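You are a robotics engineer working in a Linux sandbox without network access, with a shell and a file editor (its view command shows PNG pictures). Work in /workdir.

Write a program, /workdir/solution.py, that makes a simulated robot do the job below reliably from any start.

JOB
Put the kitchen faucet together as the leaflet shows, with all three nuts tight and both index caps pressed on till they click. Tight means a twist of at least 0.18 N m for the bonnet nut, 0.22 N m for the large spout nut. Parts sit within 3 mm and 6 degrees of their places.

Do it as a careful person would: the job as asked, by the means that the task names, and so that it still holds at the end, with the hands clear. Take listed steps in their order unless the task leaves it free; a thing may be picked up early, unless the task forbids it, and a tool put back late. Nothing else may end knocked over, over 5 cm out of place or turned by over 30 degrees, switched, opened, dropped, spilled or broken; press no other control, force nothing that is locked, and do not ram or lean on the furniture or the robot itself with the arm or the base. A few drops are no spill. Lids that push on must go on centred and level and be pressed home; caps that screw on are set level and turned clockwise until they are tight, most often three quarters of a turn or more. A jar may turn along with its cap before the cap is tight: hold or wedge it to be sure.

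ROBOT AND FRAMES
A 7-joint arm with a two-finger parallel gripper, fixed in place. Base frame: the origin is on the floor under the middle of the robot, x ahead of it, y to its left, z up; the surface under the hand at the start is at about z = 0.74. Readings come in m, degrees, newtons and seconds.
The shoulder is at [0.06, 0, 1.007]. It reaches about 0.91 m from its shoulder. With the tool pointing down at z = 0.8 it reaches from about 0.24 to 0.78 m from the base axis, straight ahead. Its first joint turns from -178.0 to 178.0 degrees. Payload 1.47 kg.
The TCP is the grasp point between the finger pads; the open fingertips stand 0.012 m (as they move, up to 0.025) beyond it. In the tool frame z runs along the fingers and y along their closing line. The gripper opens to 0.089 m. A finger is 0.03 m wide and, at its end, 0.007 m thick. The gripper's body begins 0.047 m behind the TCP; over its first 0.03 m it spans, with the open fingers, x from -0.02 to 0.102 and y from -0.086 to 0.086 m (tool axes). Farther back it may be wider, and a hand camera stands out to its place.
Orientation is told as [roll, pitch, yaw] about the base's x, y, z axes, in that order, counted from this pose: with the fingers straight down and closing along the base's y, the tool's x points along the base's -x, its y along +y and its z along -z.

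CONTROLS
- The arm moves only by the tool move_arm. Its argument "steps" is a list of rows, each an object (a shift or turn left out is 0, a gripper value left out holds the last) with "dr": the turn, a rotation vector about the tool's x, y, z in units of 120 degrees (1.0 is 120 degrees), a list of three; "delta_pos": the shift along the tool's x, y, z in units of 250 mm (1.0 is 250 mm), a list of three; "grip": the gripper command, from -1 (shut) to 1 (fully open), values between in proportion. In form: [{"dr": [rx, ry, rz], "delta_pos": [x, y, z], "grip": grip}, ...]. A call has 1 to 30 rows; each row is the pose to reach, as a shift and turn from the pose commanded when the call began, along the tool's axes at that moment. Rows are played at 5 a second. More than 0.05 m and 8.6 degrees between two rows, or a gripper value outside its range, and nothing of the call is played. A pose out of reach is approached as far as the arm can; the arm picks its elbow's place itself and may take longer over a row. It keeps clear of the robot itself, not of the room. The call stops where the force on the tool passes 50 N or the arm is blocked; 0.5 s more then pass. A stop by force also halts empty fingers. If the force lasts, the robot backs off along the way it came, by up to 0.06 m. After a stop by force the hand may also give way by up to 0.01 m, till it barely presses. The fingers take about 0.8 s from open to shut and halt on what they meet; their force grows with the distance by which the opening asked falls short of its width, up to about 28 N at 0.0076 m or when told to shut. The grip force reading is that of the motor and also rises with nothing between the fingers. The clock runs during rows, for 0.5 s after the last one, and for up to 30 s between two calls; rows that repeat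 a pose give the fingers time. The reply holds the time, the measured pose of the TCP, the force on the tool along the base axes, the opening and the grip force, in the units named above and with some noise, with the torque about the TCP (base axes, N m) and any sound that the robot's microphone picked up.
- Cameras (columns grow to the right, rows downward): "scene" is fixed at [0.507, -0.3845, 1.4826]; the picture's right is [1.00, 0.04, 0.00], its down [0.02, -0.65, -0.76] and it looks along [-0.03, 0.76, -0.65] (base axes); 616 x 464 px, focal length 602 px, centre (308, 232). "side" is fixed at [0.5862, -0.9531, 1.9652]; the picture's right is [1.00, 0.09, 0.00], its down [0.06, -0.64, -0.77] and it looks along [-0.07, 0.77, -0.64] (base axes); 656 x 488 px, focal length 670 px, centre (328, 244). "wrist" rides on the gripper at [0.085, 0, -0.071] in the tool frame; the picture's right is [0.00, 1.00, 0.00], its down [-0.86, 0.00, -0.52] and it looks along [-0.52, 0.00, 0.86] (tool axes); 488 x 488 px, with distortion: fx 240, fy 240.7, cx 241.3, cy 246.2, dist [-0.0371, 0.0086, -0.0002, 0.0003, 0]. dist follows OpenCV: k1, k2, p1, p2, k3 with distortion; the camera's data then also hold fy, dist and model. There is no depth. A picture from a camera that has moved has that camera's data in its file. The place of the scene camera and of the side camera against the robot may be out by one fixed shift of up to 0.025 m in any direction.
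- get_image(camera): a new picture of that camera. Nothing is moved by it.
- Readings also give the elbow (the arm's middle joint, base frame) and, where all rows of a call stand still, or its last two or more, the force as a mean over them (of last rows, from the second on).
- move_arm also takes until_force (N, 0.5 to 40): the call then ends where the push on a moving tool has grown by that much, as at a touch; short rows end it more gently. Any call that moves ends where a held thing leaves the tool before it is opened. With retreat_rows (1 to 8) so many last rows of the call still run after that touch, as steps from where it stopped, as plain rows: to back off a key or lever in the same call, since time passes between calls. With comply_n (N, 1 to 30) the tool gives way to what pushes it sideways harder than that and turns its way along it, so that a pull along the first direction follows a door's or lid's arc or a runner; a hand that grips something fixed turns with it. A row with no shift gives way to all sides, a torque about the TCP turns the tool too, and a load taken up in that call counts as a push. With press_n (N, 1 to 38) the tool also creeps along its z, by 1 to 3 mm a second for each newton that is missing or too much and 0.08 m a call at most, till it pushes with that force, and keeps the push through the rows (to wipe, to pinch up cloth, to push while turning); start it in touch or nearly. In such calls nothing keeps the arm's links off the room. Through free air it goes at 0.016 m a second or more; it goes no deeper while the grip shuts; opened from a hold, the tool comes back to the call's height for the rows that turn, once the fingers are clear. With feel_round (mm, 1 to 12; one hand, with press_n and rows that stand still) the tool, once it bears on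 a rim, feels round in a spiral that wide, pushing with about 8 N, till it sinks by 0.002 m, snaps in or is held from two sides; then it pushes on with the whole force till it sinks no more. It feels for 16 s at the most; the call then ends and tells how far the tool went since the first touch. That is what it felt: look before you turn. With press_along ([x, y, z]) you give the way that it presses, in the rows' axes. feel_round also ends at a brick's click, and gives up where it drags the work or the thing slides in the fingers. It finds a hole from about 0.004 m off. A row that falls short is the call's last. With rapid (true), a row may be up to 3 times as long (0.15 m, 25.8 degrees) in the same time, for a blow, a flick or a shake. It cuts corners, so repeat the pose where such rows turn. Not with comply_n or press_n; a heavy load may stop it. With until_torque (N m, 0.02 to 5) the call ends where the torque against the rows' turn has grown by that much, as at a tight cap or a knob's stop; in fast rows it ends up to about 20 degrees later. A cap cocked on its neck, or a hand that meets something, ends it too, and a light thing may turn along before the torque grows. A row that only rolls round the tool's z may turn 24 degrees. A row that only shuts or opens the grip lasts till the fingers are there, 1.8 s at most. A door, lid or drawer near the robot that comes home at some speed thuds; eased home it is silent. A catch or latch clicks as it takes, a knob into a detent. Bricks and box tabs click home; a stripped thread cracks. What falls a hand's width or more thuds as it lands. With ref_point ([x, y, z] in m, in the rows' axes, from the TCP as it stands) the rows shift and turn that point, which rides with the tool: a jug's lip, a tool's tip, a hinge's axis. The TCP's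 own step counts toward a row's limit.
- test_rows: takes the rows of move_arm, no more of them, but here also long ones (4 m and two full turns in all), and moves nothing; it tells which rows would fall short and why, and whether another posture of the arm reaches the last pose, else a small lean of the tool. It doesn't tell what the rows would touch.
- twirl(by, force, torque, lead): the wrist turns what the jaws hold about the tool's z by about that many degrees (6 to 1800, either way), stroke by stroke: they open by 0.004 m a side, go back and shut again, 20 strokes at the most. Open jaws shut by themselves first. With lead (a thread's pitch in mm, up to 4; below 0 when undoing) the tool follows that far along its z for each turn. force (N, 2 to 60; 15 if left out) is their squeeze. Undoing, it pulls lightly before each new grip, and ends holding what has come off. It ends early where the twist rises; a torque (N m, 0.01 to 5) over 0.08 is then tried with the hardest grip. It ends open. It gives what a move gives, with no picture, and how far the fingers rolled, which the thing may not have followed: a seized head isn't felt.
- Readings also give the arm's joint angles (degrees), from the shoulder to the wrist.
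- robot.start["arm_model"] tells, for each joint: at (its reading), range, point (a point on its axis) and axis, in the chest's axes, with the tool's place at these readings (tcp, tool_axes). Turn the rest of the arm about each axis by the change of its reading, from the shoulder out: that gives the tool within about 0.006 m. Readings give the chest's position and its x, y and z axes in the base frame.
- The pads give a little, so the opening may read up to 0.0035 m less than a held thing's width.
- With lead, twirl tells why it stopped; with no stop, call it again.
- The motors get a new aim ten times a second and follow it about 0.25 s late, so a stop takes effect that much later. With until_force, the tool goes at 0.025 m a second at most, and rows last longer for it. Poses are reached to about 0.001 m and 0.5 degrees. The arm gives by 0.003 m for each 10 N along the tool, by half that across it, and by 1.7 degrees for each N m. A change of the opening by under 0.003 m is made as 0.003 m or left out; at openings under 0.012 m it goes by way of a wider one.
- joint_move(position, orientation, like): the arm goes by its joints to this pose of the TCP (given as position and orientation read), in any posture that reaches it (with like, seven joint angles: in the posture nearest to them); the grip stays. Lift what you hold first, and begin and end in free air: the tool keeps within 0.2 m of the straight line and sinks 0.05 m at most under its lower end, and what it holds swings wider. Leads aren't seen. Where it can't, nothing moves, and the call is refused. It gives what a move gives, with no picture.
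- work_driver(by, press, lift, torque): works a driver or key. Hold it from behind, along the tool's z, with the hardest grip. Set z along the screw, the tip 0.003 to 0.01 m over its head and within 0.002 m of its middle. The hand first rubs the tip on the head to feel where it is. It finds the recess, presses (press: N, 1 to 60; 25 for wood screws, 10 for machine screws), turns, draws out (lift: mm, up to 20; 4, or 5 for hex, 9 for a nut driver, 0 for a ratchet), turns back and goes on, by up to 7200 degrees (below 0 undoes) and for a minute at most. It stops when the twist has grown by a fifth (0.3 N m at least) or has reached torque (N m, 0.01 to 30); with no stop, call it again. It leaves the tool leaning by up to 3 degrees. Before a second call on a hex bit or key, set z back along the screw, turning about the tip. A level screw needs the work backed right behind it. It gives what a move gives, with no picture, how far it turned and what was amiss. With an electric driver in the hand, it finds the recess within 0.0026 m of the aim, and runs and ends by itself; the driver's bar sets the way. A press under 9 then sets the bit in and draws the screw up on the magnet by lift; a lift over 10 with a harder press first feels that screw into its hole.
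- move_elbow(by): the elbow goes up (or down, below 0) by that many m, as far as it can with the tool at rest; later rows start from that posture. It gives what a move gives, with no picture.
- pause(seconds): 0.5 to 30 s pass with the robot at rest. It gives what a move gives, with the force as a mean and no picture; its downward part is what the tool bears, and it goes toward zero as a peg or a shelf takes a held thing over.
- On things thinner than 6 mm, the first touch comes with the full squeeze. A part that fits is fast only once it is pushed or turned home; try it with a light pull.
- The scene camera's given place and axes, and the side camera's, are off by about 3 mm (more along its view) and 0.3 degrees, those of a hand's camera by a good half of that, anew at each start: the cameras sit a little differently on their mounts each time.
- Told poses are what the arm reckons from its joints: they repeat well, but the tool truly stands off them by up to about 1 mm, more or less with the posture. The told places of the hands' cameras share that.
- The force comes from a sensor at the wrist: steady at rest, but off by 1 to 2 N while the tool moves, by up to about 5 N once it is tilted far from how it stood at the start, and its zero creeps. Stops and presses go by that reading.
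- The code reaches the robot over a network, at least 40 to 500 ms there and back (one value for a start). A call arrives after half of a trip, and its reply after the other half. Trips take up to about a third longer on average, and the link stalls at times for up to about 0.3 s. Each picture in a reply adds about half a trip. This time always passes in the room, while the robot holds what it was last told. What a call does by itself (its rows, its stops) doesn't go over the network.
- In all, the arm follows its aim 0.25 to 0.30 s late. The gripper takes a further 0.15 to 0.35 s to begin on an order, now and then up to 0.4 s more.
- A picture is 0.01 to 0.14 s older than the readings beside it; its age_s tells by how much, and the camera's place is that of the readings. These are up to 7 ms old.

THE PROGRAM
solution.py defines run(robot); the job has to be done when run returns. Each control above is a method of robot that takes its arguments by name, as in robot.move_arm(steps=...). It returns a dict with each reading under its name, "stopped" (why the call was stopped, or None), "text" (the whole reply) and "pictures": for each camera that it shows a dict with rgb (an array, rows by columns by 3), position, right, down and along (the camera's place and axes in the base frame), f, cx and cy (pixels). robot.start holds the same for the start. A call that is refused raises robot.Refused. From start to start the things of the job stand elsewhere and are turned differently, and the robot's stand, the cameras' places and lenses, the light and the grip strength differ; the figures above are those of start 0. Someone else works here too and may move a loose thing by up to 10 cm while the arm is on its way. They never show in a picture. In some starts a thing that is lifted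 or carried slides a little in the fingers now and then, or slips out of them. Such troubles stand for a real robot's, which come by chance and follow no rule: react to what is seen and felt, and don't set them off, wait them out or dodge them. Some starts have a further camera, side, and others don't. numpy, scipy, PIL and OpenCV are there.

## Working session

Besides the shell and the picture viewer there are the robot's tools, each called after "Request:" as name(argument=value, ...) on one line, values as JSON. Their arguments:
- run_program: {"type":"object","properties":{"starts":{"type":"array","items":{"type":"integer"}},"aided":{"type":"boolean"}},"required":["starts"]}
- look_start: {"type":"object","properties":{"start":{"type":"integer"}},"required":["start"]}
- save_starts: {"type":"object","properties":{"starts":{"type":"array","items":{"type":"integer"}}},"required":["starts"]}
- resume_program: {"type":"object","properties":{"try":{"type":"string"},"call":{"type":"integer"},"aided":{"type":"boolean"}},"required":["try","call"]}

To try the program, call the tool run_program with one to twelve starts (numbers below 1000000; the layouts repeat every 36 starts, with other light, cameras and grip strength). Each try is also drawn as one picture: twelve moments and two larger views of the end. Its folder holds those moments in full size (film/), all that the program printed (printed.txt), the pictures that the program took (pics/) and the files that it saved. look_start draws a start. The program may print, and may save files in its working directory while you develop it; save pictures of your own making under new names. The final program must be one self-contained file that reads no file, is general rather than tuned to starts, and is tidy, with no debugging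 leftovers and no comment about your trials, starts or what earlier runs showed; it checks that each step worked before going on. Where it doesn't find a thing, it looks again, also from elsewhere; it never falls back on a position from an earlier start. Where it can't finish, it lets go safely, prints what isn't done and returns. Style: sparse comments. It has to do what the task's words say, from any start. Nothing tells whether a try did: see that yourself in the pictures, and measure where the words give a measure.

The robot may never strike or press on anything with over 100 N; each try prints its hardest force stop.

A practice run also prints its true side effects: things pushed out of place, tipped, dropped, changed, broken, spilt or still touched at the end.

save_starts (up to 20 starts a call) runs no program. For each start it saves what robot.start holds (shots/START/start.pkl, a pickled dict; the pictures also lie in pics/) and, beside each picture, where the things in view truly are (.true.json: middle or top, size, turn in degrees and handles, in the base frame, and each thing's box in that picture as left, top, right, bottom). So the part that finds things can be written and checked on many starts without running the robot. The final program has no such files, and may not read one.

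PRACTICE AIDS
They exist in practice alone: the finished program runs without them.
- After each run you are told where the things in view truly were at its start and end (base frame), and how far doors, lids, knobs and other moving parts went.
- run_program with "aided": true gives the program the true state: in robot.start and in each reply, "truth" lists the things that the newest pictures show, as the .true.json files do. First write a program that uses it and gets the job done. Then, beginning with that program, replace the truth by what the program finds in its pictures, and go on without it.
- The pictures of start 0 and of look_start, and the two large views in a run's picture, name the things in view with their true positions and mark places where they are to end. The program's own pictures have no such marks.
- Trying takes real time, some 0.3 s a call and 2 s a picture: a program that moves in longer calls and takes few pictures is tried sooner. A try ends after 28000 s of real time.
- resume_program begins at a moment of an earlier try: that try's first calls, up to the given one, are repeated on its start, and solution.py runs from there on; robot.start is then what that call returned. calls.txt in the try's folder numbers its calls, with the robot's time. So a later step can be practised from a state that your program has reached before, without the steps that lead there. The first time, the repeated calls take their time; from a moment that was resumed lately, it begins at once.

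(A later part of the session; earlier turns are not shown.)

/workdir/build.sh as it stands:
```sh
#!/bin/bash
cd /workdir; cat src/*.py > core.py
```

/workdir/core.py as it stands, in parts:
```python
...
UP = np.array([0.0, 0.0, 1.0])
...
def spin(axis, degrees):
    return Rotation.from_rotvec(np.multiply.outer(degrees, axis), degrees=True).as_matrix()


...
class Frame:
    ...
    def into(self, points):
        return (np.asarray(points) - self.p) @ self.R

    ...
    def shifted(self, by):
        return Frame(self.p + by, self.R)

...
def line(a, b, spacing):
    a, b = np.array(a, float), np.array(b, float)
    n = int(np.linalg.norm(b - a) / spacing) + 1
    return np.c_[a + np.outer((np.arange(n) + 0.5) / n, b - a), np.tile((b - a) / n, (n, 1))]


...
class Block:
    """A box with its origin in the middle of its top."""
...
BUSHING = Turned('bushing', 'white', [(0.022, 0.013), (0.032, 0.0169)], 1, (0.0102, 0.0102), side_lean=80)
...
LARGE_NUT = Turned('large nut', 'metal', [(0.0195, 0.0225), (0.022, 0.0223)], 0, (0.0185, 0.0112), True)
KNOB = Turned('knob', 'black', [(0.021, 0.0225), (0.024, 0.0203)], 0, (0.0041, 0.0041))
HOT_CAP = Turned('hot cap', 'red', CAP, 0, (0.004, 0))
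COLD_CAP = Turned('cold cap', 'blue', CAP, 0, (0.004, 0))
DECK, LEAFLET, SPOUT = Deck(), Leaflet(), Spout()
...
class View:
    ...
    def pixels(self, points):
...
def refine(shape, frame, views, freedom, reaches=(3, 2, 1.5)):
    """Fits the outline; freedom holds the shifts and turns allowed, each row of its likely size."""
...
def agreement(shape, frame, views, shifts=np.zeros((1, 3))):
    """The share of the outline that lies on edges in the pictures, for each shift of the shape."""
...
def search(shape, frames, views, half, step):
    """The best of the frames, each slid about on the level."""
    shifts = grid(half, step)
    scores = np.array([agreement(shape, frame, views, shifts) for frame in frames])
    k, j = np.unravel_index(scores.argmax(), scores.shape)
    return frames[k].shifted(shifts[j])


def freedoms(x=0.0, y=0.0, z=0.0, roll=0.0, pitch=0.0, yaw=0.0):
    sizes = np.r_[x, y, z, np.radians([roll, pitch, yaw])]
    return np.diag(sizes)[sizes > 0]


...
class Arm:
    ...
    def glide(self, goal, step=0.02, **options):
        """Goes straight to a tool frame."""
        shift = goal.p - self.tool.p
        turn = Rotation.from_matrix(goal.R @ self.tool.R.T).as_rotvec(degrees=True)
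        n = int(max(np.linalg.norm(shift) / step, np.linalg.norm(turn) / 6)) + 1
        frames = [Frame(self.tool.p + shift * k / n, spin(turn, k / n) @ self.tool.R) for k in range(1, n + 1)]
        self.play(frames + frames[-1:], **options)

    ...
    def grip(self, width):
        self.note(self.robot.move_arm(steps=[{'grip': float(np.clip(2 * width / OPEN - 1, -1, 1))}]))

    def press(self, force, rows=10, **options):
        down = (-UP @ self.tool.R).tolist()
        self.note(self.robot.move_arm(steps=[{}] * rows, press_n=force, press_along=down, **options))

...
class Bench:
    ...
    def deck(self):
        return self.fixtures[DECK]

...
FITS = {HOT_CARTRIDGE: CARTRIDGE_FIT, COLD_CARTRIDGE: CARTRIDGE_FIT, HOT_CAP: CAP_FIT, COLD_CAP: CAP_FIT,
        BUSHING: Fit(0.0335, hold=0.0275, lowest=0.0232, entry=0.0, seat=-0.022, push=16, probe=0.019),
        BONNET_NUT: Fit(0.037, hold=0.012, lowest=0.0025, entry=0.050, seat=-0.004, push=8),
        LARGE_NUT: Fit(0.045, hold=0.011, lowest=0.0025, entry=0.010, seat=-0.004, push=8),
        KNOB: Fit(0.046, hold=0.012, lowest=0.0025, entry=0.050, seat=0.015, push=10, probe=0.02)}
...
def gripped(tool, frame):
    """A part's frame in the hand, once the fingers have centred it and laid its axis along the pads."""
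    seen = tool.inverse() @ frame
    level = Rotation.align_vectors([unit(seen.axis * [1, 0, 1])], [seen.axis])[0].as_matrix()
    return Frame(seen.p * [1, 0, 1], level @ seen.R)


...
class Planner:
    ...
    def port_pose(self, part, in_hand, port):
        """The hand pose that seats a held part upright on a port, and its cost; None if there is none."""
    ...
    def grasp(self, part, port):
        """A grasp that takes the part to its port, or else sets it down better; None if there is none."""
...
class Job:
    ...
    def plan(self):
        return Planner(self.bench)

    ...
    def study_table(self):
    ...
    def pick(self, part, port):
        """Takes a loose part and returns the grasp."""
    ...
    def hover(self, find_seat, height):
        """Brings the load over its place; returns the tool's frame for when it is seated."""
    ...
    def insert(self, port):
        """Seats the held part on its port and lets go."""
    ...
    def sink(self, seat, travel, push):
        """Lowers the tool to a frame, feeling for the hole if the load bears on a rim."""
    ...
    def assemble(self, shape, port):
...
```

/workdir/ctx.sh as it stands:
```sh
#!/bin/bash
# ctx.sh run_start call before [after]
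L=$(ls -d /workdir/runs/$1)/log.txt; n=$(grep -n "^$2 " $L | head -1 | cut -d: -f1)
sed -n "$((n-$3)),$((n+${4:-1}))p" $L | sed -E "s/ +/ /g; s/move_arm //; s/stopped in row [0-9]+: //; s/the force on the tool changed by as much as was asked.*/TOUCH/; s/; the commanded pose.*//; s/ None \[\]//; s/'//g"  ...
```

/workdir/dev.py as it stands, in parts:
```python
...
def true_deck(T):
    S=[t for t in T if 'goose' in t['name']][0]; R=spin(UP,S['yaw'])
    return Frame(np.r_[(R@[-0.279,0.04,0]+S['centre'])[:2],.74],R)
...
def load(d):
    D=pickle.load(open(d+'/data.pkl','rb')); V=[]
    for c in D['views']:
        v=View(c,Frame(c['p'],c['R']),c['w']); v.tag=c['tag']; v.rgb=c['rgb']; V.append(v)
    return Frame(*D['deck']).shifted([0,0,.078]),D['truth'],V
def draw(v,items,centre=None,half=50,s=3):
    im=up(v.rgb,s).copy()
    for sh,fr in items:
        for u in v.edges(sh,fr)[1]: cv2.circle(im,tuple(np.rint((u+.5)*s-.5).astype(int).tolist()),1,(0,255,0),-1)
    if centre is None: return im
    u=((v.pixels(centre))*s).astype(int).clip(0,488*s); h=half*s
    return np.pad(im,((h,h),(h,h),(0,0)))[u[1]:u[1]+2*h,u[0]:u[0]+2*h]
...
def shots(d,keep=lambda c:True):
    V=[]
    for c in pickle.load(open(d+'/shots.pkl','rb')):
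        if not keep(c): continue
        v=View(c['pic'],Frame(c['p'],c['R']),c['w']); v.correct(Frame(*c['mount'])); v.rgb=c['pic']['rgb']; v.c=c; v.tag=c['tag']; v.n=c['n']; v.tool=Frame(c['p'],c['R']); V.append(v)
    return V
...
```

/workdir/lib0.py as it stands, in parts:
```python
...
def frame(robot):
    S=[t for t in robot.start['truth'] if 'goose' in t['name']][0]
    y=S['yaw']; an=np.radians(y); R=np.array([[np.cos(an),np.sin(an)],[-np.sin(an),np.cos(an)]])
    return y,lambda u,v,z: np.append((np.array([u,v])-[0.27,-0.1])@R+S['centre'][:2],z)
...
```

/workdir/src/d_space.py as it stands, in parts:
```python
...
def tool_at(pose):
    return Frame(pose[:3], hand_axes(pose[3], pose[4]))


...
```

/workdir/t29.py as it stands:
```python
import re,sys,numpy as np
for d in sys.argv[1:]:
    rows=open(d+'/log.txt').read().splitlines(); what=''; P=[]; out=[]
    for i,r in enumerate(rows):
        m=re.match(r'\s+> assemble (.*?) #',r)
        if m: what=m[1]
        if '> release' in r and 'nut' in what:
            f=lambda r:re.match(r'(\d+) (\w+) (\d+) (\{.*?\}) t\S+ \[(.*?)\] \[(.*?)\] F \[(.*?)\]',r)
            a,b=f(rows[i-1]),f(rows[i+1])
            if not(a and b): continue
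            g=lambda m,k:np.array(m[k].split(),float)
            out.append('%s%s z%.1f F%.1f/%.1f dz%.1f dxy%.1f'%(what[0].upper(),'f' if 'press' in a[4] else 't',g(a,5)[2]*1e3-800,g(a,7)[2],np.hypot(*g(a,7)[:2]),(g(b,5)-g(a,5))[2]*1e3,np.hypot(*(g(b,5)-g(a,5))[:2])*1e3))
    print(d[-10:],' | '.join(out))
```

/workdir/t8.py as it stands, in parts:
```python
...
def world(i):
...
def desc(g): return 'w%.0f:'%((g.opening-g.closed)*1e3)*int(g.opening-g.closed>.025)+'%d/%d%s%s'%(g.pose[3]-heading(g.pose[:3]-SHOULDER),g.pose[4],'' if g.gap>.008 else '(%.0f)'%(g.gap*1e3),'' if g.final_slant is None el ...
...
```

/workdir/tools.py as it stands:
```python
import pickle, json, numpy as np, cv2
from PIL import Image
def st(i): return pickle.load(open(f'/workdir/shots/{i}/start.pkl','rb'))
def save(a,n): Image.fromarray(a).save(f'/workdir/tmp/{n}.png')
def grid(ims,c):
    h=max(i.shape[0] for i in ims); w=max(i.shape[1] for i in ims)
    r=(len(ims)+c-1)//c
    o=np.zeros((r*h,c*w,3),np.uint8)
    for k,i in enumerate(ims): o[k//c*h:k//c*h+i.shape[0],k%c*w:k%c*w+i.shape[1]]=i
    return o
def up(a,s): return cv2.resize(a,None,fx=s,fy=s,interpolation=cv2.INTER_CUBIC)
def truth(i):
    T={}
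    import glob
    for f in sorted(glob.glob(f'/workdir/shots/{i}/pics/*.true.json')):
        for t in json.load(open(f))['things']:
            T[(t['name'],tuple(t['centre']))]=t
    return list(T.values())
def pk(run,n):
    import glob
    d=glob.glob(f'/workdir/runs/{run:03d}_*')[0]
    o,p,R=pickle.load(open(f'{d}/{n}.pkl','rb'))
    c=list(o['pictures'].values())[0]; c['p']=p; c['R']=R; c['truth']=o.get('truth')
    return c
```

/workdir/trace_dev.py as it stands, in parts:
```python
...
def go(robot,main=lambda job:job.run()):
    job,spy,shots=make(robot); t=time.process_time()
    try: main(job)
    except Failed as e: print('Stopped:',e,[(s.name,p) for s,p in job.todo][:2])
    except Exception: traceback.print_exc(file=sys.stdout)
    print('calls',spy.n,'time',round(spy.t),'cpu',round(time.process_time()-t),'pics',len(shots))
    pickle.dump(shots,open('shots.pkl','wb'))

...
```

```bash
cd /workdir; ./build.sh; cat > t32.py <<'E'
from t8 import *
for i in (3,25,29):
    B=world(i); P=Planner(B)
    B.parts=[p for p in B.parts if p.shape in (SPOUT,KNOB,HOT_CAP,COLD_CAP)]
    for p in B.parts:
        if p.shape is KNOB:
            for port in ('hot','cold'):
                g=P.grasp(p,port); print(i,port,B.deck.into(p.frame.p).round(3),desc(g), P.port_pose(p,gripped(tool_at(g.pose),p.frame),port) is not None)
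E
python3 t32.py; python3 t29.py runs/020_start* runs/019_start*
```

```text
3 hot [-0.147 -0.097 -0.066] 1/0 True
3 cold [-0.147 -0.097 -0.066] 1/0 True
3 hot [ 0.353 -0.112 -0.066] 54/10 True
3 cold [ 0.353 -0.112 -0.066] 54/10 True
25 hot [-0.166 -0.156 -0.066] -1/0 True
25 cold [-0.166 -0.156 -0.066] -1/0 True
25 hot [ 0.253 -0.168 -0.066] 0/0 True
25 cold [ 0.253 -0.168 -0.066] 0/0 True
29 hot [-0.02  -0.155 -0.066] 4/0 True
29 cold [-0.02  -0.155 -0.066] 4/0 True
29 hot [ 0.196 -0.128 -0.066] 12/0 True
29 cold [ 0.196 -0.128 -0.066] 12/0 True
20_start17 Bf z40.9 F10.5/12.3 dz0.0 dxy0.0 | Bt z40.6 F0.7/0.1 dz0.0 dxy0.0 | Lt z40.8 F0.3/0.6 dz0.0 dxy0.0
20_start19 Bt z41.3 F0.7/1.0 dz0.0 dxy0.1 | Bf z45.0 F4.5/3.1 dz0.0 dxy0.1 | Lt z40.7 F1.1/0.8 dz0.0 dxy0.0
20_start20 Bt z41.8 F0.6/0.1 dz0.0 dxy0.0 | Bt z44.7 F0.0/0.4 dz0.0 dxy0.0 | Lt z41.1 F0.8/0.6 dz0.0 dxy0.1
20_start21 Bt z42.6 F0.4/0.6 dz0.0 dxy0.0 | Bf z42.8 F1.1/0.2 dz0.0 dxy0.0 | Lt z42.2 F-2.9/0.9 dz-1.2 dxy3.1
20_start22 
20_start23 Bf z41.6 F5.7/6.8 dz0.0 dxy0.1 | Bt z43.9 F0.8/0.5 dz-0.1 dxy0.0 | Lt z40.9 F1.1/1.4 dz0.0 dxy0.1
20_start24 Bf z41.5 F9.2/0.3 dz0.1 dxy0.3 | Bf z40.3 F8.2/6.1 dz0.0 dxy0.1 | Lt z40.4 F0.1/0.5 dz0.0 dxy0.0
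20_start25 Bf z40.9 F1.0/0.8 dz-0.1 dxy0.1 | Bt z46.0 F-0.8/2.0 dz0.0 dxy0.0 | Lt z41.3 F0.9/0.1 dz0.0 dxy0.0
20_start26 Bf z41.3 F0.8/0.3 dz-0.1 dxy0.1 | Bf z43.2 F8.3/6.8 dz0.0 dxy0.1 | Lt z40.9 F0.8/0.4 dz0.0 dxy0.0
20_start27 Bt z42.2 F0.0/1.4 dz0.0 dxy0.0 | Bf z45.9 F8.5/9.3 dz0.0 dxy0.1 | Lt z41.1 F-0.4/0.7 dz0.1 dxy0.0
20_start28 Bf z41.3 F9.5/11.6 dz0.0 dxy0.0 | Bf z46.8 F7.5/7.7 dz0.0 dxy0.1 | Lt z40.6 F0.1/0.8 dz0.0 dxy0.1
20_start77 Bf z42.1 F0.5/0.3 dz0.0 dxy0.0 | Bf z45.6 F0.9/0.7 dz-0.1 dxy0.1 | Lt z41.0 F0.6/1.2 dz0.0 dxy0.1
19_start39 Bf z42.4 F0.6/0.9 dz0.1 dxy0.1 | Bf z42.4 F0.5/0.9 dz0.0 dxy0.1 | Lt z41.8 F-2.4/2.4 dz2.0 dxy1.1
19_start41 Bf z41.8 F5.6/1.3 dz0.1 dxy0.0 | Bf z41.2 F0.7/0.2 dz-0.1 dxy0.0 | Lf z40.7 F-0.4/0.1 dz0.0 dxy0.0
19_start42 Bf z42.7 F0.9/0.9 dz-0.1 dxy0.0 | Bt z46.6 F0.6/0.4 dz-0.1 dxy0.0 | Lf z42.2 F7.6/2.5 dz0.2 dxy0.4
19_start43 Bf z40.6 F1.0/0.3 dz-0.1 dxy0.0 | Bf z42.4 F1.6/0.2 dz0.0 dxy0.0 | Lf z40.0 F2.1/0.9 dz-0.1 dxy0.1
19_start45 Bf z41.0 F1.3/0.1 dz-0.1 dxy0.0 | Bf z40.9 F1.4/0.7 dz0.0 dxy0.1 | Lf z40.0 F1.2/1.1 dz-0.1 dxy0.1
19_start46 Bf z41.7 F0.6/0.6 dz-0.1 dxy0.0 | Bf z44.2 F0.3/0.9 dz-1.0 dxy0.9 | Lf z40.2 F1.1/1.0 dz-0.1 dxy0.1
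19_start48 Bf z40.2 F1.0/0.1 dz-0.1 dxy0.1
19_start49 Bt z42.8 F0.4/0.6 dz0.0 dxy0.1 | Bf z41.6 F1.0/1.4 dz0.0 dxy0.1 | Lf z41.8 F0.8/1.2 dz-1.2 dxy1.2
19_start50 Bf z40.4 F-0.1/0.7 dz0.0 dxy0.1 | Bt z41.1 F0.3/0.8 dz0.0 dxy0.0 | Lt z40.2 F0.6/0.4 dz0.0 dxy0.1
19_start51 Bf z43.1 F0.9/1.0 dz-0.1 dxy0.1 | Bf z42.0 F0.0/0.6 dz0.0 dxy0.0 | Lf z40.7 F0.8/0.3 dz-0.1 dxy0.0
19_start52 Bf z42.5 F11.5/1.4 dz0.0 dxy0.0 | Bf z41.5 F0.0/0.4 dz0.0 dxy0.1 | Lt z40.6 F0.4/0.3 dz0.0 dxy0.0
19_start70 
```

```bash
cd /workdir; for d in 019_start39 019_start49 019_start42; do echo == $d; n=$(awk '/assemble large/{f=1} f&&/> release/{print; exit}' runs/$d/log.txt | sed 's/.*#//; s/ .*//'); ./ctx.sh $d $n 7 6; done; grep -h "passed its limit" runs/*/log.txt | cut -c1-250
```

```text
== 019_start39
448 5 {} t805.4 [0.4906 0.2456 0.8471] [ -0.2 0.1 -148.1] F [-0.6 0. -0.5] T [ 0. -0.08 -0.02] w 0.0449
 > insert middle #448 t805
449 4 {} t807.0 [0.6125 0.2782 0.8853] [ 0.2 0.7 -149.1] F [-0.6 0.4 -0.9] T [-0.03 -0.08 0. ] w 0.0449
450 2 {} t808.2 [0.6139 0.3294 0.8708] [ 0.1 0.3 -149.3] F [-0.5 -0.1 -0.4] T [ 0.01 -0.08 -0.03] w 0.0449
 > sink #450 t808
451 get_image {camera: wrist}
452 2 {until_force: 6} t809.9 [0.6127 0.3304 0.8596] [ 0. -0.1 -149.3] F [-0.7 0. -0.4] T [ 0.01 -0.1 -0.01] w 0.0449
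453 3 {until_force: 2.5} t811.6 [0.6139 0.3291 0.8418] [ 0.1 0. -149.3] F [ 1.1 2.1 -2.4] T [ 0.06 -0.11 -0.04] w 0.0449 TOUCH
 > release #453 t812
454 1 {} t813.2 [0.6143 0.3281 0.8438] [ 0.1 0. -149.3] F [-0.6 -0.1 0. ] T [ 0.02 -0.08 -0.02] w 0.0605
455 2 {} t814.5 [0.614 0.3289 0.8723] [ 0.1 0. -149.3] F [-0.6 0. 0. ] T [ 0. -0.09 -0.02] w 0.0605
 > tighten large nut #455 t814
456 1 {} t815.9 [0.6139 0.3288 0.872 ] [ 0.1 0. -149.3] F [-0.7 0.1 0.1] T [-0.01 -0.1 -0.02] w 0.0653
457 9 {} t818.8 [0.6129 0.3292 0.8944] [ 0. -0.1 -89.2] F [-0.6 0. 0.1] T [ 0. -0.09 -0.02] w 0.0653
== 019_start49
418 6 {} t739.4 [0.6883 0.2645 0.8934] [ 0.2 2.4 -159.9] F [ 0.9 -0.1 -0.7] T [ 0.01 0.13 -0.01] w 0.0448
419 4 {} t741.8 [0.5845 0.3342 0.9052] [ -0.3 -0.4 -163.2] F [ 0.6 -0.3 -0.6] T [ 0.03 0.08 -0.01] w 0.0448
420 3 {} t743.1 [0.54 0.3267 0.8709] [ 0.2 0.3 -145.6] F [ 1. -0.3 -0.5] T [ 0.04 0.16 -0.01] w 0.0448
 > sink #420 t743
421 get_image {camera: wrist}
422 2 {until_force: 6} t744.9 [0.5401 0.3281 0.8588] [ 0.1 0.3 -145.7] F [ 0.9 -0.2 -0.4] T [0.02 0.14 0. ] w 0.0448
423 2 {until_force: 2.5} t746.6 [0.5408 0.3275 0.8454] [ 0. 0. -145.7] F [ 0.5 -0.2 0.5] T [-0.01 0.08 0. ] w 0.0448 TOUCH
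424 10 {press_n: 8, feel_round: 3} t754.9 [0.5403 0.3287 0.8418] [ -0.2 -0.1 -145.6] F [ 1.2 -0.1 0.8] T [0.01 0.1 0.02] w 0.0448 it sank and bears again, or is held from two sides
 > release #424 t755
425 1 {} t757.1 [0.5398 0.3298 0.8406] [ -0.2 -0.1 -145.6] F [0.6 0.1 0.4] T [-0.02 0.1 0. ] w 0.0603
426 3 {} t758.5 [0.5402 0.3296 0.8727] [ -0.2 -0.1 -145.6] F [ 0.6 -0.2 0.1] T [ 0.03 0.09 -0.01] w 0.0603
 > tighten large nut #426 t758
427 1 {} t759.7 [0.5403 0.3297 0.8726] [ -0.2 -0.1 -145.6] F [ 0.5 -0.1 -0.1] T [ 0.01 0.07 -0.01] w 0.0651
428 9 {} t762.4 [0.5403 0.3274 0.8935] [ 0.3 -0.3 -85.7] F [0.7 0.1 0.3] T [-0.05 0.1 -0.01] w 0.0651
== 019_start42
 > insert middle #459 t835
460 3 {} t836.8 [0.5727 0.2492 0.8959] [ 0.4 0. 169.1] F [-0.1 -0.2 -0.2] T [ 0.01 -0.03 -0.01] w 0.0448
461 6 {} t838.9 [0.5769 0.2935 0.8716] [ -0.1 -0.3 -150.4] F [-0.3 -0.2 -0.4] T [ 0.02 -0.04 0. ] w 0.0448
 > sink #461 t839
462 get_image {camera: wrist}
463 2 {until_force: 6} t840.7 [0.5769 0.2926 0.8597] [ -0.2 -0.3 -150.5] F [-0.2 -0.1 -0.3] T [ 0. -0.04 0. ] w 0.0448
464 2 {until_force: 2.5} t842.5 [0.5768 0.2936 0.8457] [ 0. -0.2 -150.5] F [0.2 0.8 0. ] T [ 0.05 -0.07 -0.01] w 0.0448 TOUCH
465 10 {press_n: 8, feel_round: 3} t860.1 [0.5767 0.2942 0.8422] [ -0.2 -0.6 -150.5] F [2.4 0.5 7.6] T [-0.01 -0.18 0.01] w 0.0448
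 > release #465 t860
466 8 {press_n: 1, comply_n: 1} t862.4 [0.5771 0.2944 0.8424] [ -0.5 -1.2 -150. ] F [ 1.1 -0.8 1.1] T [ 0.05 -0.08 -0.01] w 0.0448
467 1 {} t863.8 [0.577 0.2944 0.8423] [ -0.5 -1.2 -150.1] F [-0.2 -0.3 0.5] T [ 0.04 -0.03 -0.01] w 0.0605
468 3 {} t865.1 [0.577 0.2951 0.8735] [ -0.1 -1.5 -150.1] F [-0.3 -0.2 0.2] T [ 0.02 -0.05 -0.02] w 0.0605
 > tighten large nut #468 t865
469 1 {} t866.5 [0.5769 0.2949 0.8733] [ 0.2 -1.1 -150.1] F [ 0.2 -0.4 0.2] T [ 0.06 0.02 -0.01] w 0.0652
416 move_arm 1 {} t695.9 [0.6158 0.0528 0.841 ] [   0.1    0.2 -174.8] F [ 0.4 -0.8  0.1] T [0.06 0.08 0.02] w 0.0603 stopped in row 1: the force on the tool passed its limit at 189 N (the readings are from after the stop); the commanded pose is now 
```

```bash
cd /workdir; cat >> trace_dev.py <<'E'

def nuts(job):
    """place and release the large nut many times"""
    rng=np.random.default_rng(1); job.study_table(); B=job.bench; arm=job.arm
    job.assemble(BUSHING,'middle')
    part=[p for p in B.parts if p.shape is LARGE_NUT][0]; f=FITS[LARGE_NUT]; travel=f.entry-f.seat
    job.pick(part,'middle'); seat=job.hover(lambda:job.plan.port_pose(part,job.in_hand,'middle')[0],travel+.015); out=[]
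    for k in range(30):
        off=np.r_[rng.normal(0,.0005,2),0]
        job.sink(seat.shifted(off),travel,f.push); z0=arm.tool.p[2]-seat.p[2]
        if k%2: arm.press(8,8,comply_n=1.5)
        if arm.force[2]>3: arm.press(1,8,comply_n=1)
        p=arm.tool.p; F=arm.force; arm.grip(arm.width+.016); d=(arm.tool.p-p)*1e3
        print('AB'[k%2],'z %.1f %.1f'%(z0*1e3,(p[2]-seat.p[2])*1e3),'F',F,'d',d.round(1),arm.stopped or '')
        arm.glide(seat); arm.glide(seat); arm.grip(0)
        arm.glide(seat.shifted(UP*(travel+.01)),until_force=12)
        if arm.stopped: print('cannot lift',arm.force); arm.grip(.06); break
E
cat > solution.py <<'E'
import sys; sys.path.insert(0,'/workdir')
import trace_dev
def run(robot): trace_dev.go(robot,trace_dev.nuts)
E
```

```text
(no output)
```

Request:
run_program(starts=[21,39], aided=true)

```text
start 21: the program ran to its end; ended at 115 s after 76 calls; force stops 0; side effects: none; picture: runs/022_start21/film.png
truly, at the start (base frame, m): hot cartridge middle [0.601, 0.421, 0.777], turned -18.0 degrees; faucet knob middle [0.629, 0.251, 0.752], turned 156.0 degrees; cold cartridge middle [0.502, 0.227, 0.777], turned -34.0 degrees; faucet knob middle [0.445, -0.206, 0.752], turned -154.0 degrees; spout bushing middle [0.52, 0.119, 0.756], turned -5.0 degrees; gooseneck spout middle [0.574, -0.23, 0.852], turned -90.0 degrees; bonnet nut middle [0.467, 0.31, 0.752], turned -134.0 degrees; hot index cap middle [0.474, 0.056, 0.747], turned 162.0 degrees; bonnet nut middle [0.713, -0.195, 0.752], turned -20.0 degrees; cold index cap middle [0.562, -0.166, 0.747], turned 160.0 degrees; large spout nut middle [0.442, -0.002, 0.751], turned -176.0 degrees; faucet leaflet middle [0.79, 0.095, 0.873], turned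 -90.0 degrees
truly, at the end (base frame, m): hot cartridge middle [0.601, 0.421, 0.777], turned -18.0 degrees; faucet knob middle [0.629, 0.251, 0.752], turned 156.0 degrees; cold cartridge middle [0.502, 0.227, 0.777], turned -34.0 degrees; faucet knob middle [0.445, -0.206, 0.752], turned -154.0 degrees; spout bushing middle [0.614, 0.05, 0.812], turned -10.0 degrees; gooseneck spout middle [0.574, -0.23, 0.852], turned -90.0 degrees; bonnet nut middle [0.467, 0.31, 0.752], turned -134.0 degrees; hot index cap middle [0.474, 0.056, 0.747], turned 162.0 degrees; bonnet nut middle [0.713, -0.195, 0.752], turned -20.0 degrees; cold index cap middle [0.562, -0.166, 0.747], turned 160.0 degrees; large spout nut middle [0.615, 0.05, 0.825], turned -145.0 degrees; faucet leaflet middle [0.79, 0.095, 0.873], turned -90.0 degrees; vise jaw middle [1.05, 0.124, 0.909], slid to 0.0 (shut 0.0, open 0.033)
truly, parts that move: vise jaw slides from 0 (shut) to 33 (open) mm: 0 at the start, 0 to 0 on the way, 0 at the end
A z 0.5 0.5 F [-0.3  0.1  0.4] d [ 0.  -0.1  0. ] 
cannot lift [2.9 0.  0.1]
calls 76 time 115 cpu 9 pics 22

start 39: the program ran to its end; ended at 24 s after 9 calls; force stops 0; side effects: none; picture: runs/022_start39/film.png
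truly, at the start (base frame, m): hot cartridge middle [0.293, 0.401, 0.777], turned 1.0 degrees; faucet knob middle [0.439, 0.362, 0.752], turned 117.0 degrees; cold cartridge middle [0.449, 0.435, 0.777], turned -131.0 degrees; faucet knob middle [0.781, -0.002, 0.752], turned -175.0 degrees; spout bushing middle [0.507, 0.57, 0.756], turned 176.0 degrees; gooseneck spout middle [0.78, 0.101, 0.852], turned -45.0 degrees; bonnet nut middle [0.383, 0.299, 0.752], turned 167.0 degrees; hot index cap middle [0.467, 0.521, 0.747], turned 163.0 degrees; bonnet nut middle [0.58, 0.136, 0.752], turned 109.0 degrees; cold index cap middle [0.636, 0.03, 0.747], turned -75.0 degrees; large spout nut middle [0.49, 0.244, 0.751], turned -118.0 degrees
truly, at the end (base frame, m): hot cartridge middle [0.293, 0.401, 0.777], turned 1.0 degrees; faucet knob middle [0.439, 0.362, 0.752], turned 117.0 degrees; cold cartridge middle [0.449, 0.435, 0.777], turned -131.0 degrees; faucet knob middle [0.781, -0.002, 0.752], turned -175.0 degrees; spout bushing middle [0.507, 0.57, 0.756], turned 176.0 degrees; gooseneck spout middle [0.78, 0.101, 0.852], turned -45.0 degrees; bonnet nut middle [0.383, 0.299, 0.752], turned 167.0 degrees; hot index cap middle [0.467, 0.521, 0.747], turned 163.0 degrees; bonnet nut middle [0.58, 0.136, 0.752], turned 109.0 degrees; cold index cap middle [0.636, 0.03, 0.747], turned -75.0 degrees; large spout nut middle [0.49, 0.244, 0.751], turned -118.0 degrees
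Stopped: the arm fell short [#9 find_deck] [('hot cartridge', 'hot'), ('cold cartridge', 'cold')]
calls 9 time 24 cpu 5 pics 3
```

```bash
cd /workdir; cut -c1-230 runs/022_start39/log.txt; head -14 runs/021_start39/log.txt | cut -c1-200; ./ctx.sh 022_start21 76 14 0
```

```text
  > study_table #0 t0
1 move_arm 2 {} t1.1 [ 0.388  -0.0227  1.1305] [-0.2  0.   0. ] F [0. 0. 0.] T [0. 0. 0.] w 0.0887 None []
2 joint_move 0 {} t4.5 [ 0.4591 -0.0278  1.1371] [ -0.1   0.  176. ] F [ 0.  -0.1 -0.2] T [ 0.02 -0.02 -0.01] w 0.0887 None []
    > find_deck #2 t4
3 move_arm 10 {} t8.2 [0.6027 0.2994 1.0895] [  -0.1   10.  -151.3] F [ 0.  -0.1 -0.1] T [0.02 0.01 0.  ] w 0.0887 None []
4 get_image {'camera': 'wrist'}
5 move_arm 2 {} t11.4 [0.5916 0.3455 1.0899] [   0.4    9.9 -146.7] F [ 0.  -0.1  0.6] T [ 0.01  0.01 -0.02] w 0.0887 None []
6 get_image {'camera': 'wrist'}
7 move_arm 4 {} t15.8 [0.6661 0.2432 1.0881] [  -0.2   10.  -158.1] F [-0.1 -0.2  0. ] T [ 0.04 -0.01 -0.01] w 0.0887 None []
8 get_image {'camera': 'wrist'}
9 move_arm 27 {} t23.8 [-0.0403  0.244   1.09  ] [  0.1   9.9 -72.5] F [-0.1  0.2  0. ] T [-0.02 -0.01 -0.01] w 0.0887 None ["out of reach, approached as far as the arm can: row 18 (row 18: the arm would meet the robot's body; sho
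    ! find_deck the arm fell short
  > study_table #0 t0
1 move_arm 2 {} t1.1 [ 0.3878 -0.0231  1.1302] [-0.2  0.   0. ] F [ 0.1 -0.1  0. ] T [ 0.02  0.02 -0.01] w 0.0887 None []
2 joint_move 0 {} t4.5 [ 0.4598 -0.0284  1.1369] [  0.    0.  175.9] F [ 0.  -0.2  0.2] T [ 0.03  0.   -0.01] w 0.0887 None []
    > find_deck #2 t4
3 move_arm 10 {} t8.2 [0.6022 0.3001 1.0907] [   0.1    9.7 -151.1] F [-0.1 -0.1  0. ] T [ 0.01  0.   -0.01] w 0.0887 None []
4 get_image {'camera': 'wrist'}
5 move_arm 8 {} t13.5 [0.3203 0.4284 1.0504] [   0.1   10.  -121.3] F [ 0.  -0.2  0.2] T [0.02 0.   0.  ] w 0.0887 None []
6 get_image {'camera': 'wrist'}
7 move_arm 4 {} t16.1 [0.4048 0.5236 1.0446] [  -0.1   20.4 -123.1] F [-0.2  0.1  0. ] T [-0.01 -0.02 -0.03] w 0.0887 None []
8 get_image {'camera': 'wrist'}
9 move_arm 13 {} t19.8 [0.4505 0.4928 1.0446] [ -0.1  19.9 150.1] F [-0.1  0.1  0. ] T [-0.02 -0.01 -0.01] w 0.0887 None []
10 get_image {'camera': 'wrist'}
11 move_arm 10 {} t23.1 [0.5036 0.2289 1.053 ] [   0.1    9.9 -152.4] F [-0.1  0.  -0.1] T [-0.01 -0.02  0.  ] w 0.0887 None []
12 get_image {'camera': 'wrist'}
63 get_image {camera: wrist}
64 1 {} t98.2 [ 0.4433 -0.0023 0.7681] [ 0.2 -0.1 153.1] F [ 0.3 -0.1 0. ] T [0.01 0. 0.01] w 0.0448
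65 5 {} t99.9 [ 0.4431 -0.0026 0.8471] [ 0.2 0. 153. ] F [ 0.2 0. -0.6] T [ 0.01 0.02 -0.01] w 0.0448
66 8 {} t102.2 [0.5852 0.0373 0.8776] [ 0.1 0.1 -178.4] F [ 0.1 -0.2 -0.7] T [0.03 0.02 0.01] w 0.0448
67 2 {} t103.3 [0.6156 0.0504 0.8708] [ -0.4 -0.3 -175.1] F [ 0.3 -0.4 -0.7] T [ 0.05 0.04 -0.01] w 0.0448
68 get_image {camera: wrist}
 > sink #68 t103
69 2 {until_force: 6} t104.9 [0.6158 0.0505 0.8605] [ 0. 0.1 -174.6] F [ 0.3 0. -0.5] T [0. 0.05 0. ] w 0.0448
70 3 {until_force: 2.5} t106.6 [0.6159 0.05 0.8426] [ 0.1 0. -174.6] F [-0.3 0.1 0.4] T [0.05 0. 0. ] w 0.0448 TOUCH
71 1 {} t107.9 [0.6159 0.0499 0.8426] [ 0.1 0. -174.6] F [ 0. -0.1 0. ] T [0.03 0. 0. ] w 0.0603
72 2 {} t109.0 [0.6159 0.0499 0.8426] [ 0.1 0. -174.6] F [ 0.1 -0.1 0. ] T [0.03 0.02 0. ] w 0.0603
73 2 {} t110.1 [0.616 0.0502 0.8416] [ 0.1 0. -175.1] F [ 0.2 -0.2 0.1] T [0.03 0.03 0. ] w 0.0603
74 1 {} t112.1 [0.6159 0.0502 0.8418] [ 0. -0.2 -175.1] F [0.1 0. 0. ] T [ 0.04 0.03 -0.01] w 0.0451
75 3 {until_force: 12} t113.3 [0.6159 0.0502 0.8417] [ 0. -0.3 -175. ] F [2.9 0. 0.1] T [-0.04 0.11 0.04] w 0.0448 TOUCH
76 1 {} t114.8 [0.6159 0.0502 0.8417] [ 0. -0.3 -175. ] F [ 0.2 -0.2 0. ] T [0.03 0.03 0.01] w 0.0603
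```

```bash
cd /workdir; cat > t33.py <<'E'
from dev import *
import tools
ims=[]
for d in ('021_start39','022_start39'):
    V=shots('runs/'+d,keep=lambda c:c['n']<9); v=V[0]
    T=v.c['truth']; 
    S=tools.st(3)
    import glob,json
    print(d,[ (t['name'],t['centre'],t['yaw']) for t in T if 'goose' in t['name']])
    deck=true_deck(tools.truth(3)).shifted([0,0,.078])
    print(deck.p,deck.yaw,agreement(DECK,refine(DECK,deck,[v],freedoms(.01,.01,.01,yaw=3)),[v]))
    ims.append(draw(v,[(DECK,deck)],s=1))
save(tile(ims,2),'a')
E
python3 t33.py; ls runs/022_start39 runs/022_start39/pics
```

```text
021_start39 [('gooseneck spout', [0.78, 0.101, 0.852], -45.0)]
[0.611  0.3266 0.818 ] -45.00000000000001 [0.499]
022_start39 [('gooseneck spout', [0.78, 0.101, 0.852], -45.0)]
[0.611  0.3266 0.818 ] -45.00000000000001 [0.4877]
runs/022_start39:
calls.txt
film
film.png
log.txt
pics
printed.txt
shots.pkl
solution.py

runs/022_start39/pics:
000_scene.json
000_scene.png
000_side.json
000_side.png
000_wrist.json
000_wrist.png
005_wrist.json
005_wrist.png
007_wrist.json
007_wrist.png
010_wrist.json
010_wrist.png
```

View /workdir/tmp/a.png

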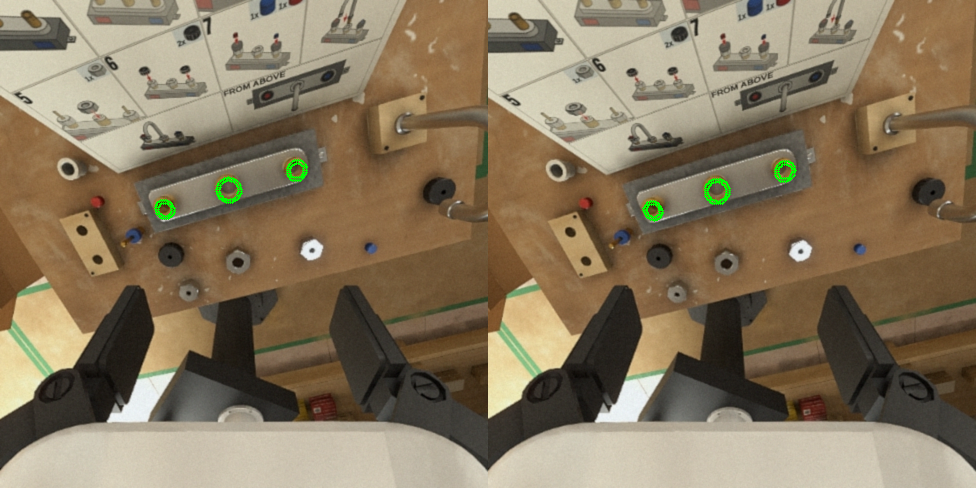

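```bash
cd /workdir; cat > t34.py <<'E'
# collect the first wrist view + calibrated deck of every recorded run
from dev import *
import os
out=[]
for d in sorted(glob.glob('runs/*/shots.pkl')):
    try: S=pickle.load(open(d,'rb'))
    except Exception: continue
    if not S or 'deck' not in S[0]: continue
    decks=[c['deck'] for c in S if c.get('deck')]
    first=[c for c in S if 'find_deck' in c['tag']]
    if not first: continue
    out.append((d.split('/')[1],first,decks[-1] if decks else None))
pickle.dump(out,open('tmp/first.pkl','wb')); print(len(out))
E
python3 t34.py; cat > t35.py <<'E'
from dev import *
seen=set()
for name,first,deck in pickle.load(open('tmp/first.pkl','rb')):
    if deck is None or name[4:] in seen: continue
    seen.add(name[4:]); c=first[0]; v=View(c['pic'],Frame(c['p'],c['R']),c['w']); deck=Frame(*deck)
    f=refine(DECK,deck,[v],freedoms(.01,.01,.01,yaw=3))
    box=Block(.3,.09,0); top=deck@Frame([0,0,-.043]); g=refine(box,top,[v],freedoms(.003,.003,.003,yaw=1))
    print(name,len(first),'ports %.2f'%agreement(DECK,f,[v])[0],'box %.2f %.2f'%(agreement(box,top,[v])[0],agreement(box,g,[v])[0]),(top.into(g.p)*1e3).round(1))
E
python3 t35.py
```

```text
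46
015_start0 1 ports 0.80 box 0.55 0.62 [ 0.7 -0.5 -3.8]
015_start2 1 ports 0.69 box 0.48 0.50 [-0.8 -0.1  0.6]
018_start37 1 ports 0.90 box 0.59 0.63 [ 0.7  0.4 -1.5]
018_start40 1 ports 0.79 box 0.56 0.60 [-0.1  0.4 -1.3]
018_start41 1 ports 0.89 box 0.53 0.61 [-0.6  1.2 -1.8]
018_start44 1 ports 0.89 box 0.23 0.62 [ 1.5 -3.4 -2.2]
018_start47 1 ports 0.85 box 0.55 0.63 [ 0.4 -1.5 -1.2]
018_start54 1 ports 0.89 box 0.58 0.70 [-3.4  0.  -3.6]
018_start70 1 ports 0.85 box 0.52 0.59 [0.  1.5 0.2]
018_start71 1 ports 0.59 box 0.27 0.53 [-1.7  2.8 -0.9]
019_start39 1 ports 0.70 box 0.51 0.53 [ 0.2  0.7 -0.4]
019_start42 1 ports 0.86 box 0.44 0.60 [ 0.8  1.6 -0.2]
019_start43 1 ports 0.74 box 0.44 0.56 [-1.6  1.1 -3.3]
019_start45 1 ports 0.90 box 0.57 0.59 [-0.5 -0.2 -2.4]
019_start46 1 ports 0.95 box 0.44 0.59 [ 0.4  2.  -1.5]
019_start48 1 ports 0.70 box 0.39 0.42 [-2.4 -0.  -0.7]
019_start49 1 ports 0.81 box 0.47 0.54 [-1.7  0.6 -0.4]
019_start50 1 ports 0.81 box 0.38 0.59 [-0.7  1.5 -2.4]
019_start51 1 ports 0.85 box 0.62 0.63 [ 0.2 -0.2 -2.2]
019_start52 1 ports 0.64 box 0.22 0.57 [1.9 3.5 0.7]
020_start17 1 ports 0.83 box 0.51 0.61 [-2.9 -1.4 -3.3]
020_start19 1 ports 0.70 box 0.26 0.53 [1.  3.  0.2]
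020_start20 1 ports 0.88 box 0.49 0.58 [ 0.7  1.4 -1.8]
020_start21 1 ports 0.98 box 0.55 0.66 [-1.1 -1.6 -2.8]
020_start22 1 ports 0.85 box 0.60 0.66 [-1.3  0.7 -0.1]
020_start23 1 ports 0.86 box 0.57 0.67 [-0.7 -0.3 -3.9]
020_start24 1 ports 0.78 box 0.58 0.63 [ 1.9  0.3 -0.2]
020_start25 1 ports 0.70 box 0.42 0.51 [-2.8  0.7 -1.7]
020_start26 1 ports 0.88 box 0.54 0.71 [-3.2  0.9 -5. ]
020_start27 1 ports 0.88 box 0.53 0.62 [-2.6 -1.6 -4.7]
020_start28 1 ports 0.85 box 0.58 0.60 [-1.   0.3 -0.6]
020_start77 1 ports 0.79 box 0.50 0.54 [ 0.4  0.5 -3.4]
021_start36 1 ports 0.83 box 0.31 0.54 [-1.1  2.6 -0.2]
021_start38 1 ports 0.94 box 0.51 0.59 [ 1.9  0.8 -0.8]
021_start57 1 ports 0.73 box 0.47 0.55 [ 0.2 -1.2 -2.4]
021_start61 1 ports 0.66 box 0.12 0.65 [ 2.2  3.7 -0.8]
021_start65 1 ports 0.83 box 0.51 0.59 [-2.1  0.8  0.6]
```

```bash
cd /workdir; cat > t36.py <<'E'
from dev import *
V=shots('runs/020_start24',keep=lambda c:c['n']<32); deck=Frame(*[c for c in pickle.load(open('runs/020_start24/shots.pkl','rb')) if c['deck']][-1]['deck'])
m=V[-1].c['mount']
print([(v.n,v.tag) for v in V])
x,y=np.meshgrid(np.arange(-.19,.19,.0004),np.arange(.07,-.07,-.0004))
ims=[]
for k,z in ((4,-.034),(9,-.034),(10,-.034),(-1,-.034)):
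    v=V[k]; u=v.pixels(deck.out(np.stack([x,y,x*0+z],-1))).astype('f4')
    im=cv2.remap(v.rgb,u[...,0],u[...,1],cv2.INTER_CUBIC)
    for xx in np.arange(-.18,.181,.02): cv2.line(im,(int((xx+.19)/.0004),0),(int((xx+.19)/.0004),8),(0,255,0))
    for yy in np.arange(-.06,.061,.01): cv2.line(im,(0,int((.07-yy)/.0004)),(8,int((.07-yy)/.0004)),(0,255,0))
    ims.append(im)
save(tile(ims,2),'a')
E
python3 t36.py
```

```text
[(4, 'study_table/find_deck'), (6, 'study_table'), (8, 'study_table'), (10, 'study_table'), (12, 'study_table'), (14, 'study_table'), (16, 'study_table'), (18, 'study_table'), (20, 'study_table'), (22, 'study_table'), (24, 'study_table'), (26, 'study_table'), (28, 'study_table'), (31, 'assemble/pick')]
```

View /workdir/tmp/a.png

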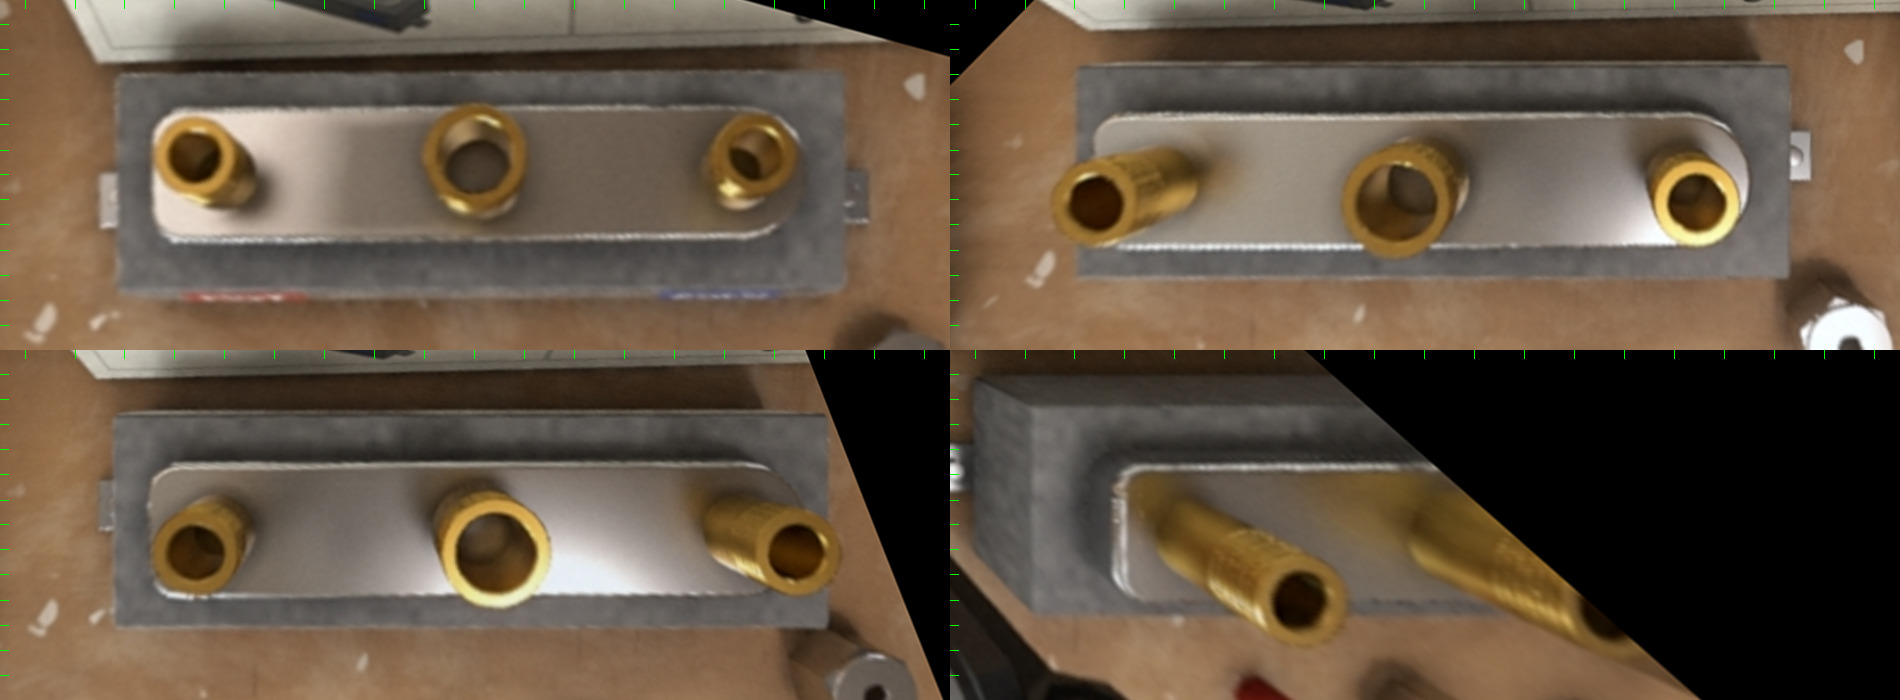

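```bash
cd /workdir; cat > t35.py <<'E'
from dev import *
class Base(Deck):
    def outline(self, eye):
        plate = [line([-0.11, y, -0.034], [0.1, y, -0.034], 0.007) for y in (-0.027, 0.027)]
        return np.concatenate([super().outline(eye), Block(0.3, 0.09, 0).outline(eye) - np.r_[UP*0.045,0,0,0]] + plate)
BASE=Base()
rng=np.random.default_rng(0); seen=set()
def fit(shape,guess,views):
    turns = [guess @ Frame([0, 0, z], spin(UP, yaw)) for yaw in range(-5, 6) for z in (-0.012, 0, 0.012)]
    return refine(shape, search(shape, turns, views, 0.054, 0.002), views, freedoms(0.01, 0.01, 0.01, yaw=3))
for name,first,deck in pickle.load(open('tmp/first.pkl','rb')):
    if deck is None or name[4:] in seen: continue
    seen.add(name[4:]); c=first[0]; v=View(c['pic'],Frame(c['p'],c['R']),c['w']); deck=Frame(*deck)
    g=deck@Frame(np.r_[rng.uniform(-.03,.03,2),0],spin(UP,rng.uniform(-3,3))); o=name
    for sh in (DECK,BASE):
        f=fit(sh,g,[v]); o+=' | %.2f %s'%(agreement(sh,f,[v])[0],(deck.into(f.p)*1e3).round())
    for off,yaw in (([.1,0,0],0),([0,.16,0],0),([0,-.12,0],30)):
        f=fit(BASE,deck@Frame(off,spin(UP,yaw)),[v]); o+=' %.2f'%agreement(BASE,f,[v])[0]
    print(o,flush=True)
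E
timeout 560 python3 t35.py
```

```text
015_start0 | 0.80 [ 1. -0. -3.] | 0.74 [ 1. -1. -3.] 0.48 0.26 0.20
015_start2 | 0.69 [-1. -0. -2.] | 0.64 [-0. -0.  1.] 0.42 0.24 0.12
018_start37 | 0.90 [1. 0. 1.] | 0.74 [1. 0. 1.] 0.47 0.25 0.21
018_start40 | 0.66 [ -1.  -0. -12.] | 0.70 [-0.  0.  0.] 0.47 0.20 0.18
018_start41 | 0.89 [-1.  2.  2.] | 0.72 [-1.  1.  2.] 0.46 0.22 0.18
018_start44 | 0.89 [ 1. -3. -3.] | 0.76 [ 1. -3. -1.] 0.45 0.26 0.25
018_start47 | 0.85 [ 0. -1.  0.] | 0.75 [ 0. -2. -0.] 0.51 0.32 0.24
018_start54 | 0.89 [-3.  0. -2.] | 0.79 [-3. -0. -3.] 0.51 0.28 0.23
018_start70 | 0.85 [-1.  1.  2.] | 0.74 [-1.  1.  3.] 0.46 0.23 0.20
018_start71 | 0.62 [-0.  1. -6.] | 0.68 [-2.  3.  1.] 0.43 0.32 0.17
019_start39 | 0.70 [-0.  1. -0.] | 0.68 [-0.  0. -0.] 0.45 0.24 0.16
019_start42 | 0.86 [1. 2. 2.] | 0.75 [1. 2. 2.] 0.48 0.27 0.20
019_start43 | 0.74 [-2.  1. -3.] | 0.67 [-2.  1. -3.] 0.44 0.30 0.19
019_start45 | 0.90 [-1. -1. -3.] | 0.73 [-1. -1. -3.] 0.47 0.35 0.20
019_start46 | 0.95 [ 1.  2. -1.] | 0.73 [ 1.  2. -1.] 0.43 0.27 0.15
019_start48 | 0.71 [-3. -1. -3.] | 0.58 [-3. -1. -0.] 0.38 0.24 0.16
019_start49 | 0.81 [-2.  1.  3.] | 0.67 [-2.  1.  2.] 0.46 0.24 0.15
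019_start50 | 0.81 [-1.  1. -2.] | 0.74 [-1.  1. -2.] 0.45 0.29 0.16
019_start51 | 0.85 [ 0.  0. -2.] | 0.77 [ 0. -0. -1.] 0.47 0.31 0.20
019_start52 | 0.77 [2. 3. 4.] | 0.73 [2. 3. 4.] 0.48 0.32 0.19
020_start17 | 0.83 [-3. -1. -1.] | 0.74 [-3. -1. -2.] 0.47 0.29 0.20
020_start19 | 0.72 [0. 3. 5.] | 0.69 [1. 3. 3.] 0.43 0.31 0.17
020_start20 | 0.88 [ 1.  1. -2.] | 0.73 [ 1.  1. -2.] 0.45 0.29 0.18
020_start21 | 0.98 [-1. -1. -2.] | 0.79 [-1. -1. -2.] 0.51 0.28 0.19
020_start22 | 0.85 [-1.  1. -1.] | 0.78 [-1.  1.  0.] 0.45 0.24 0.24
020_start23 | 0.86 [-1.  0. -2.] | 0.78 [-1. -0. -3.] 0.51 0.31 0.24
020_start24 | 0.78 [ 2.  0. -1.] | 0.75 [2. 0. 1.] 0.48 0.27 0.28
020_start25 | 0.71 [-3.  1.  1.] | 0.64 [-3.  1.  0.] 0.42 0.23 0.19
020_start26 | 0.88 [-3.  1. -3.] | 0.79 [-3.  1. -4.] 0.51 0.35 0.17
020_start27 | 0.88 [-2. -1. -3.] | 0.75 [-2. -1. -4.] 0.48 0.33 0.25
020_start28 | 0.68 [-2. -0. -8.] | 0.74 [-1.  0.  2.] 0.45 0.25 0.20
020_start77 | 0.79 [ 1.  0. -3.] | 0.67 [ 1.  0. -3.] 0.44 0.32 0.20
021_start36 | 0.82 [-1.  2. -0.] | 0.70 [-1.  2.  1.] 0.43 0.24 0.20
021_start38 | 0.94 [2. 1. 0.] | 0.72 [2. 1. 0.] 0.43 0.31 0.16
021_start57 | 0.65 [ 2. -2. -7.] | 0.67 [ 1. -1. -3.] 0.47 0.27 0.21
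021_start61 | 0.80 [ 2.  4. -0.] | 0.77 [2. 4. 0.] 0.50 0.23 0.23
021_start65 | 0.83 [-2.  1.  3.] | 0.76 [-2.  1.  3.] 0.46 0.40 0.18
```

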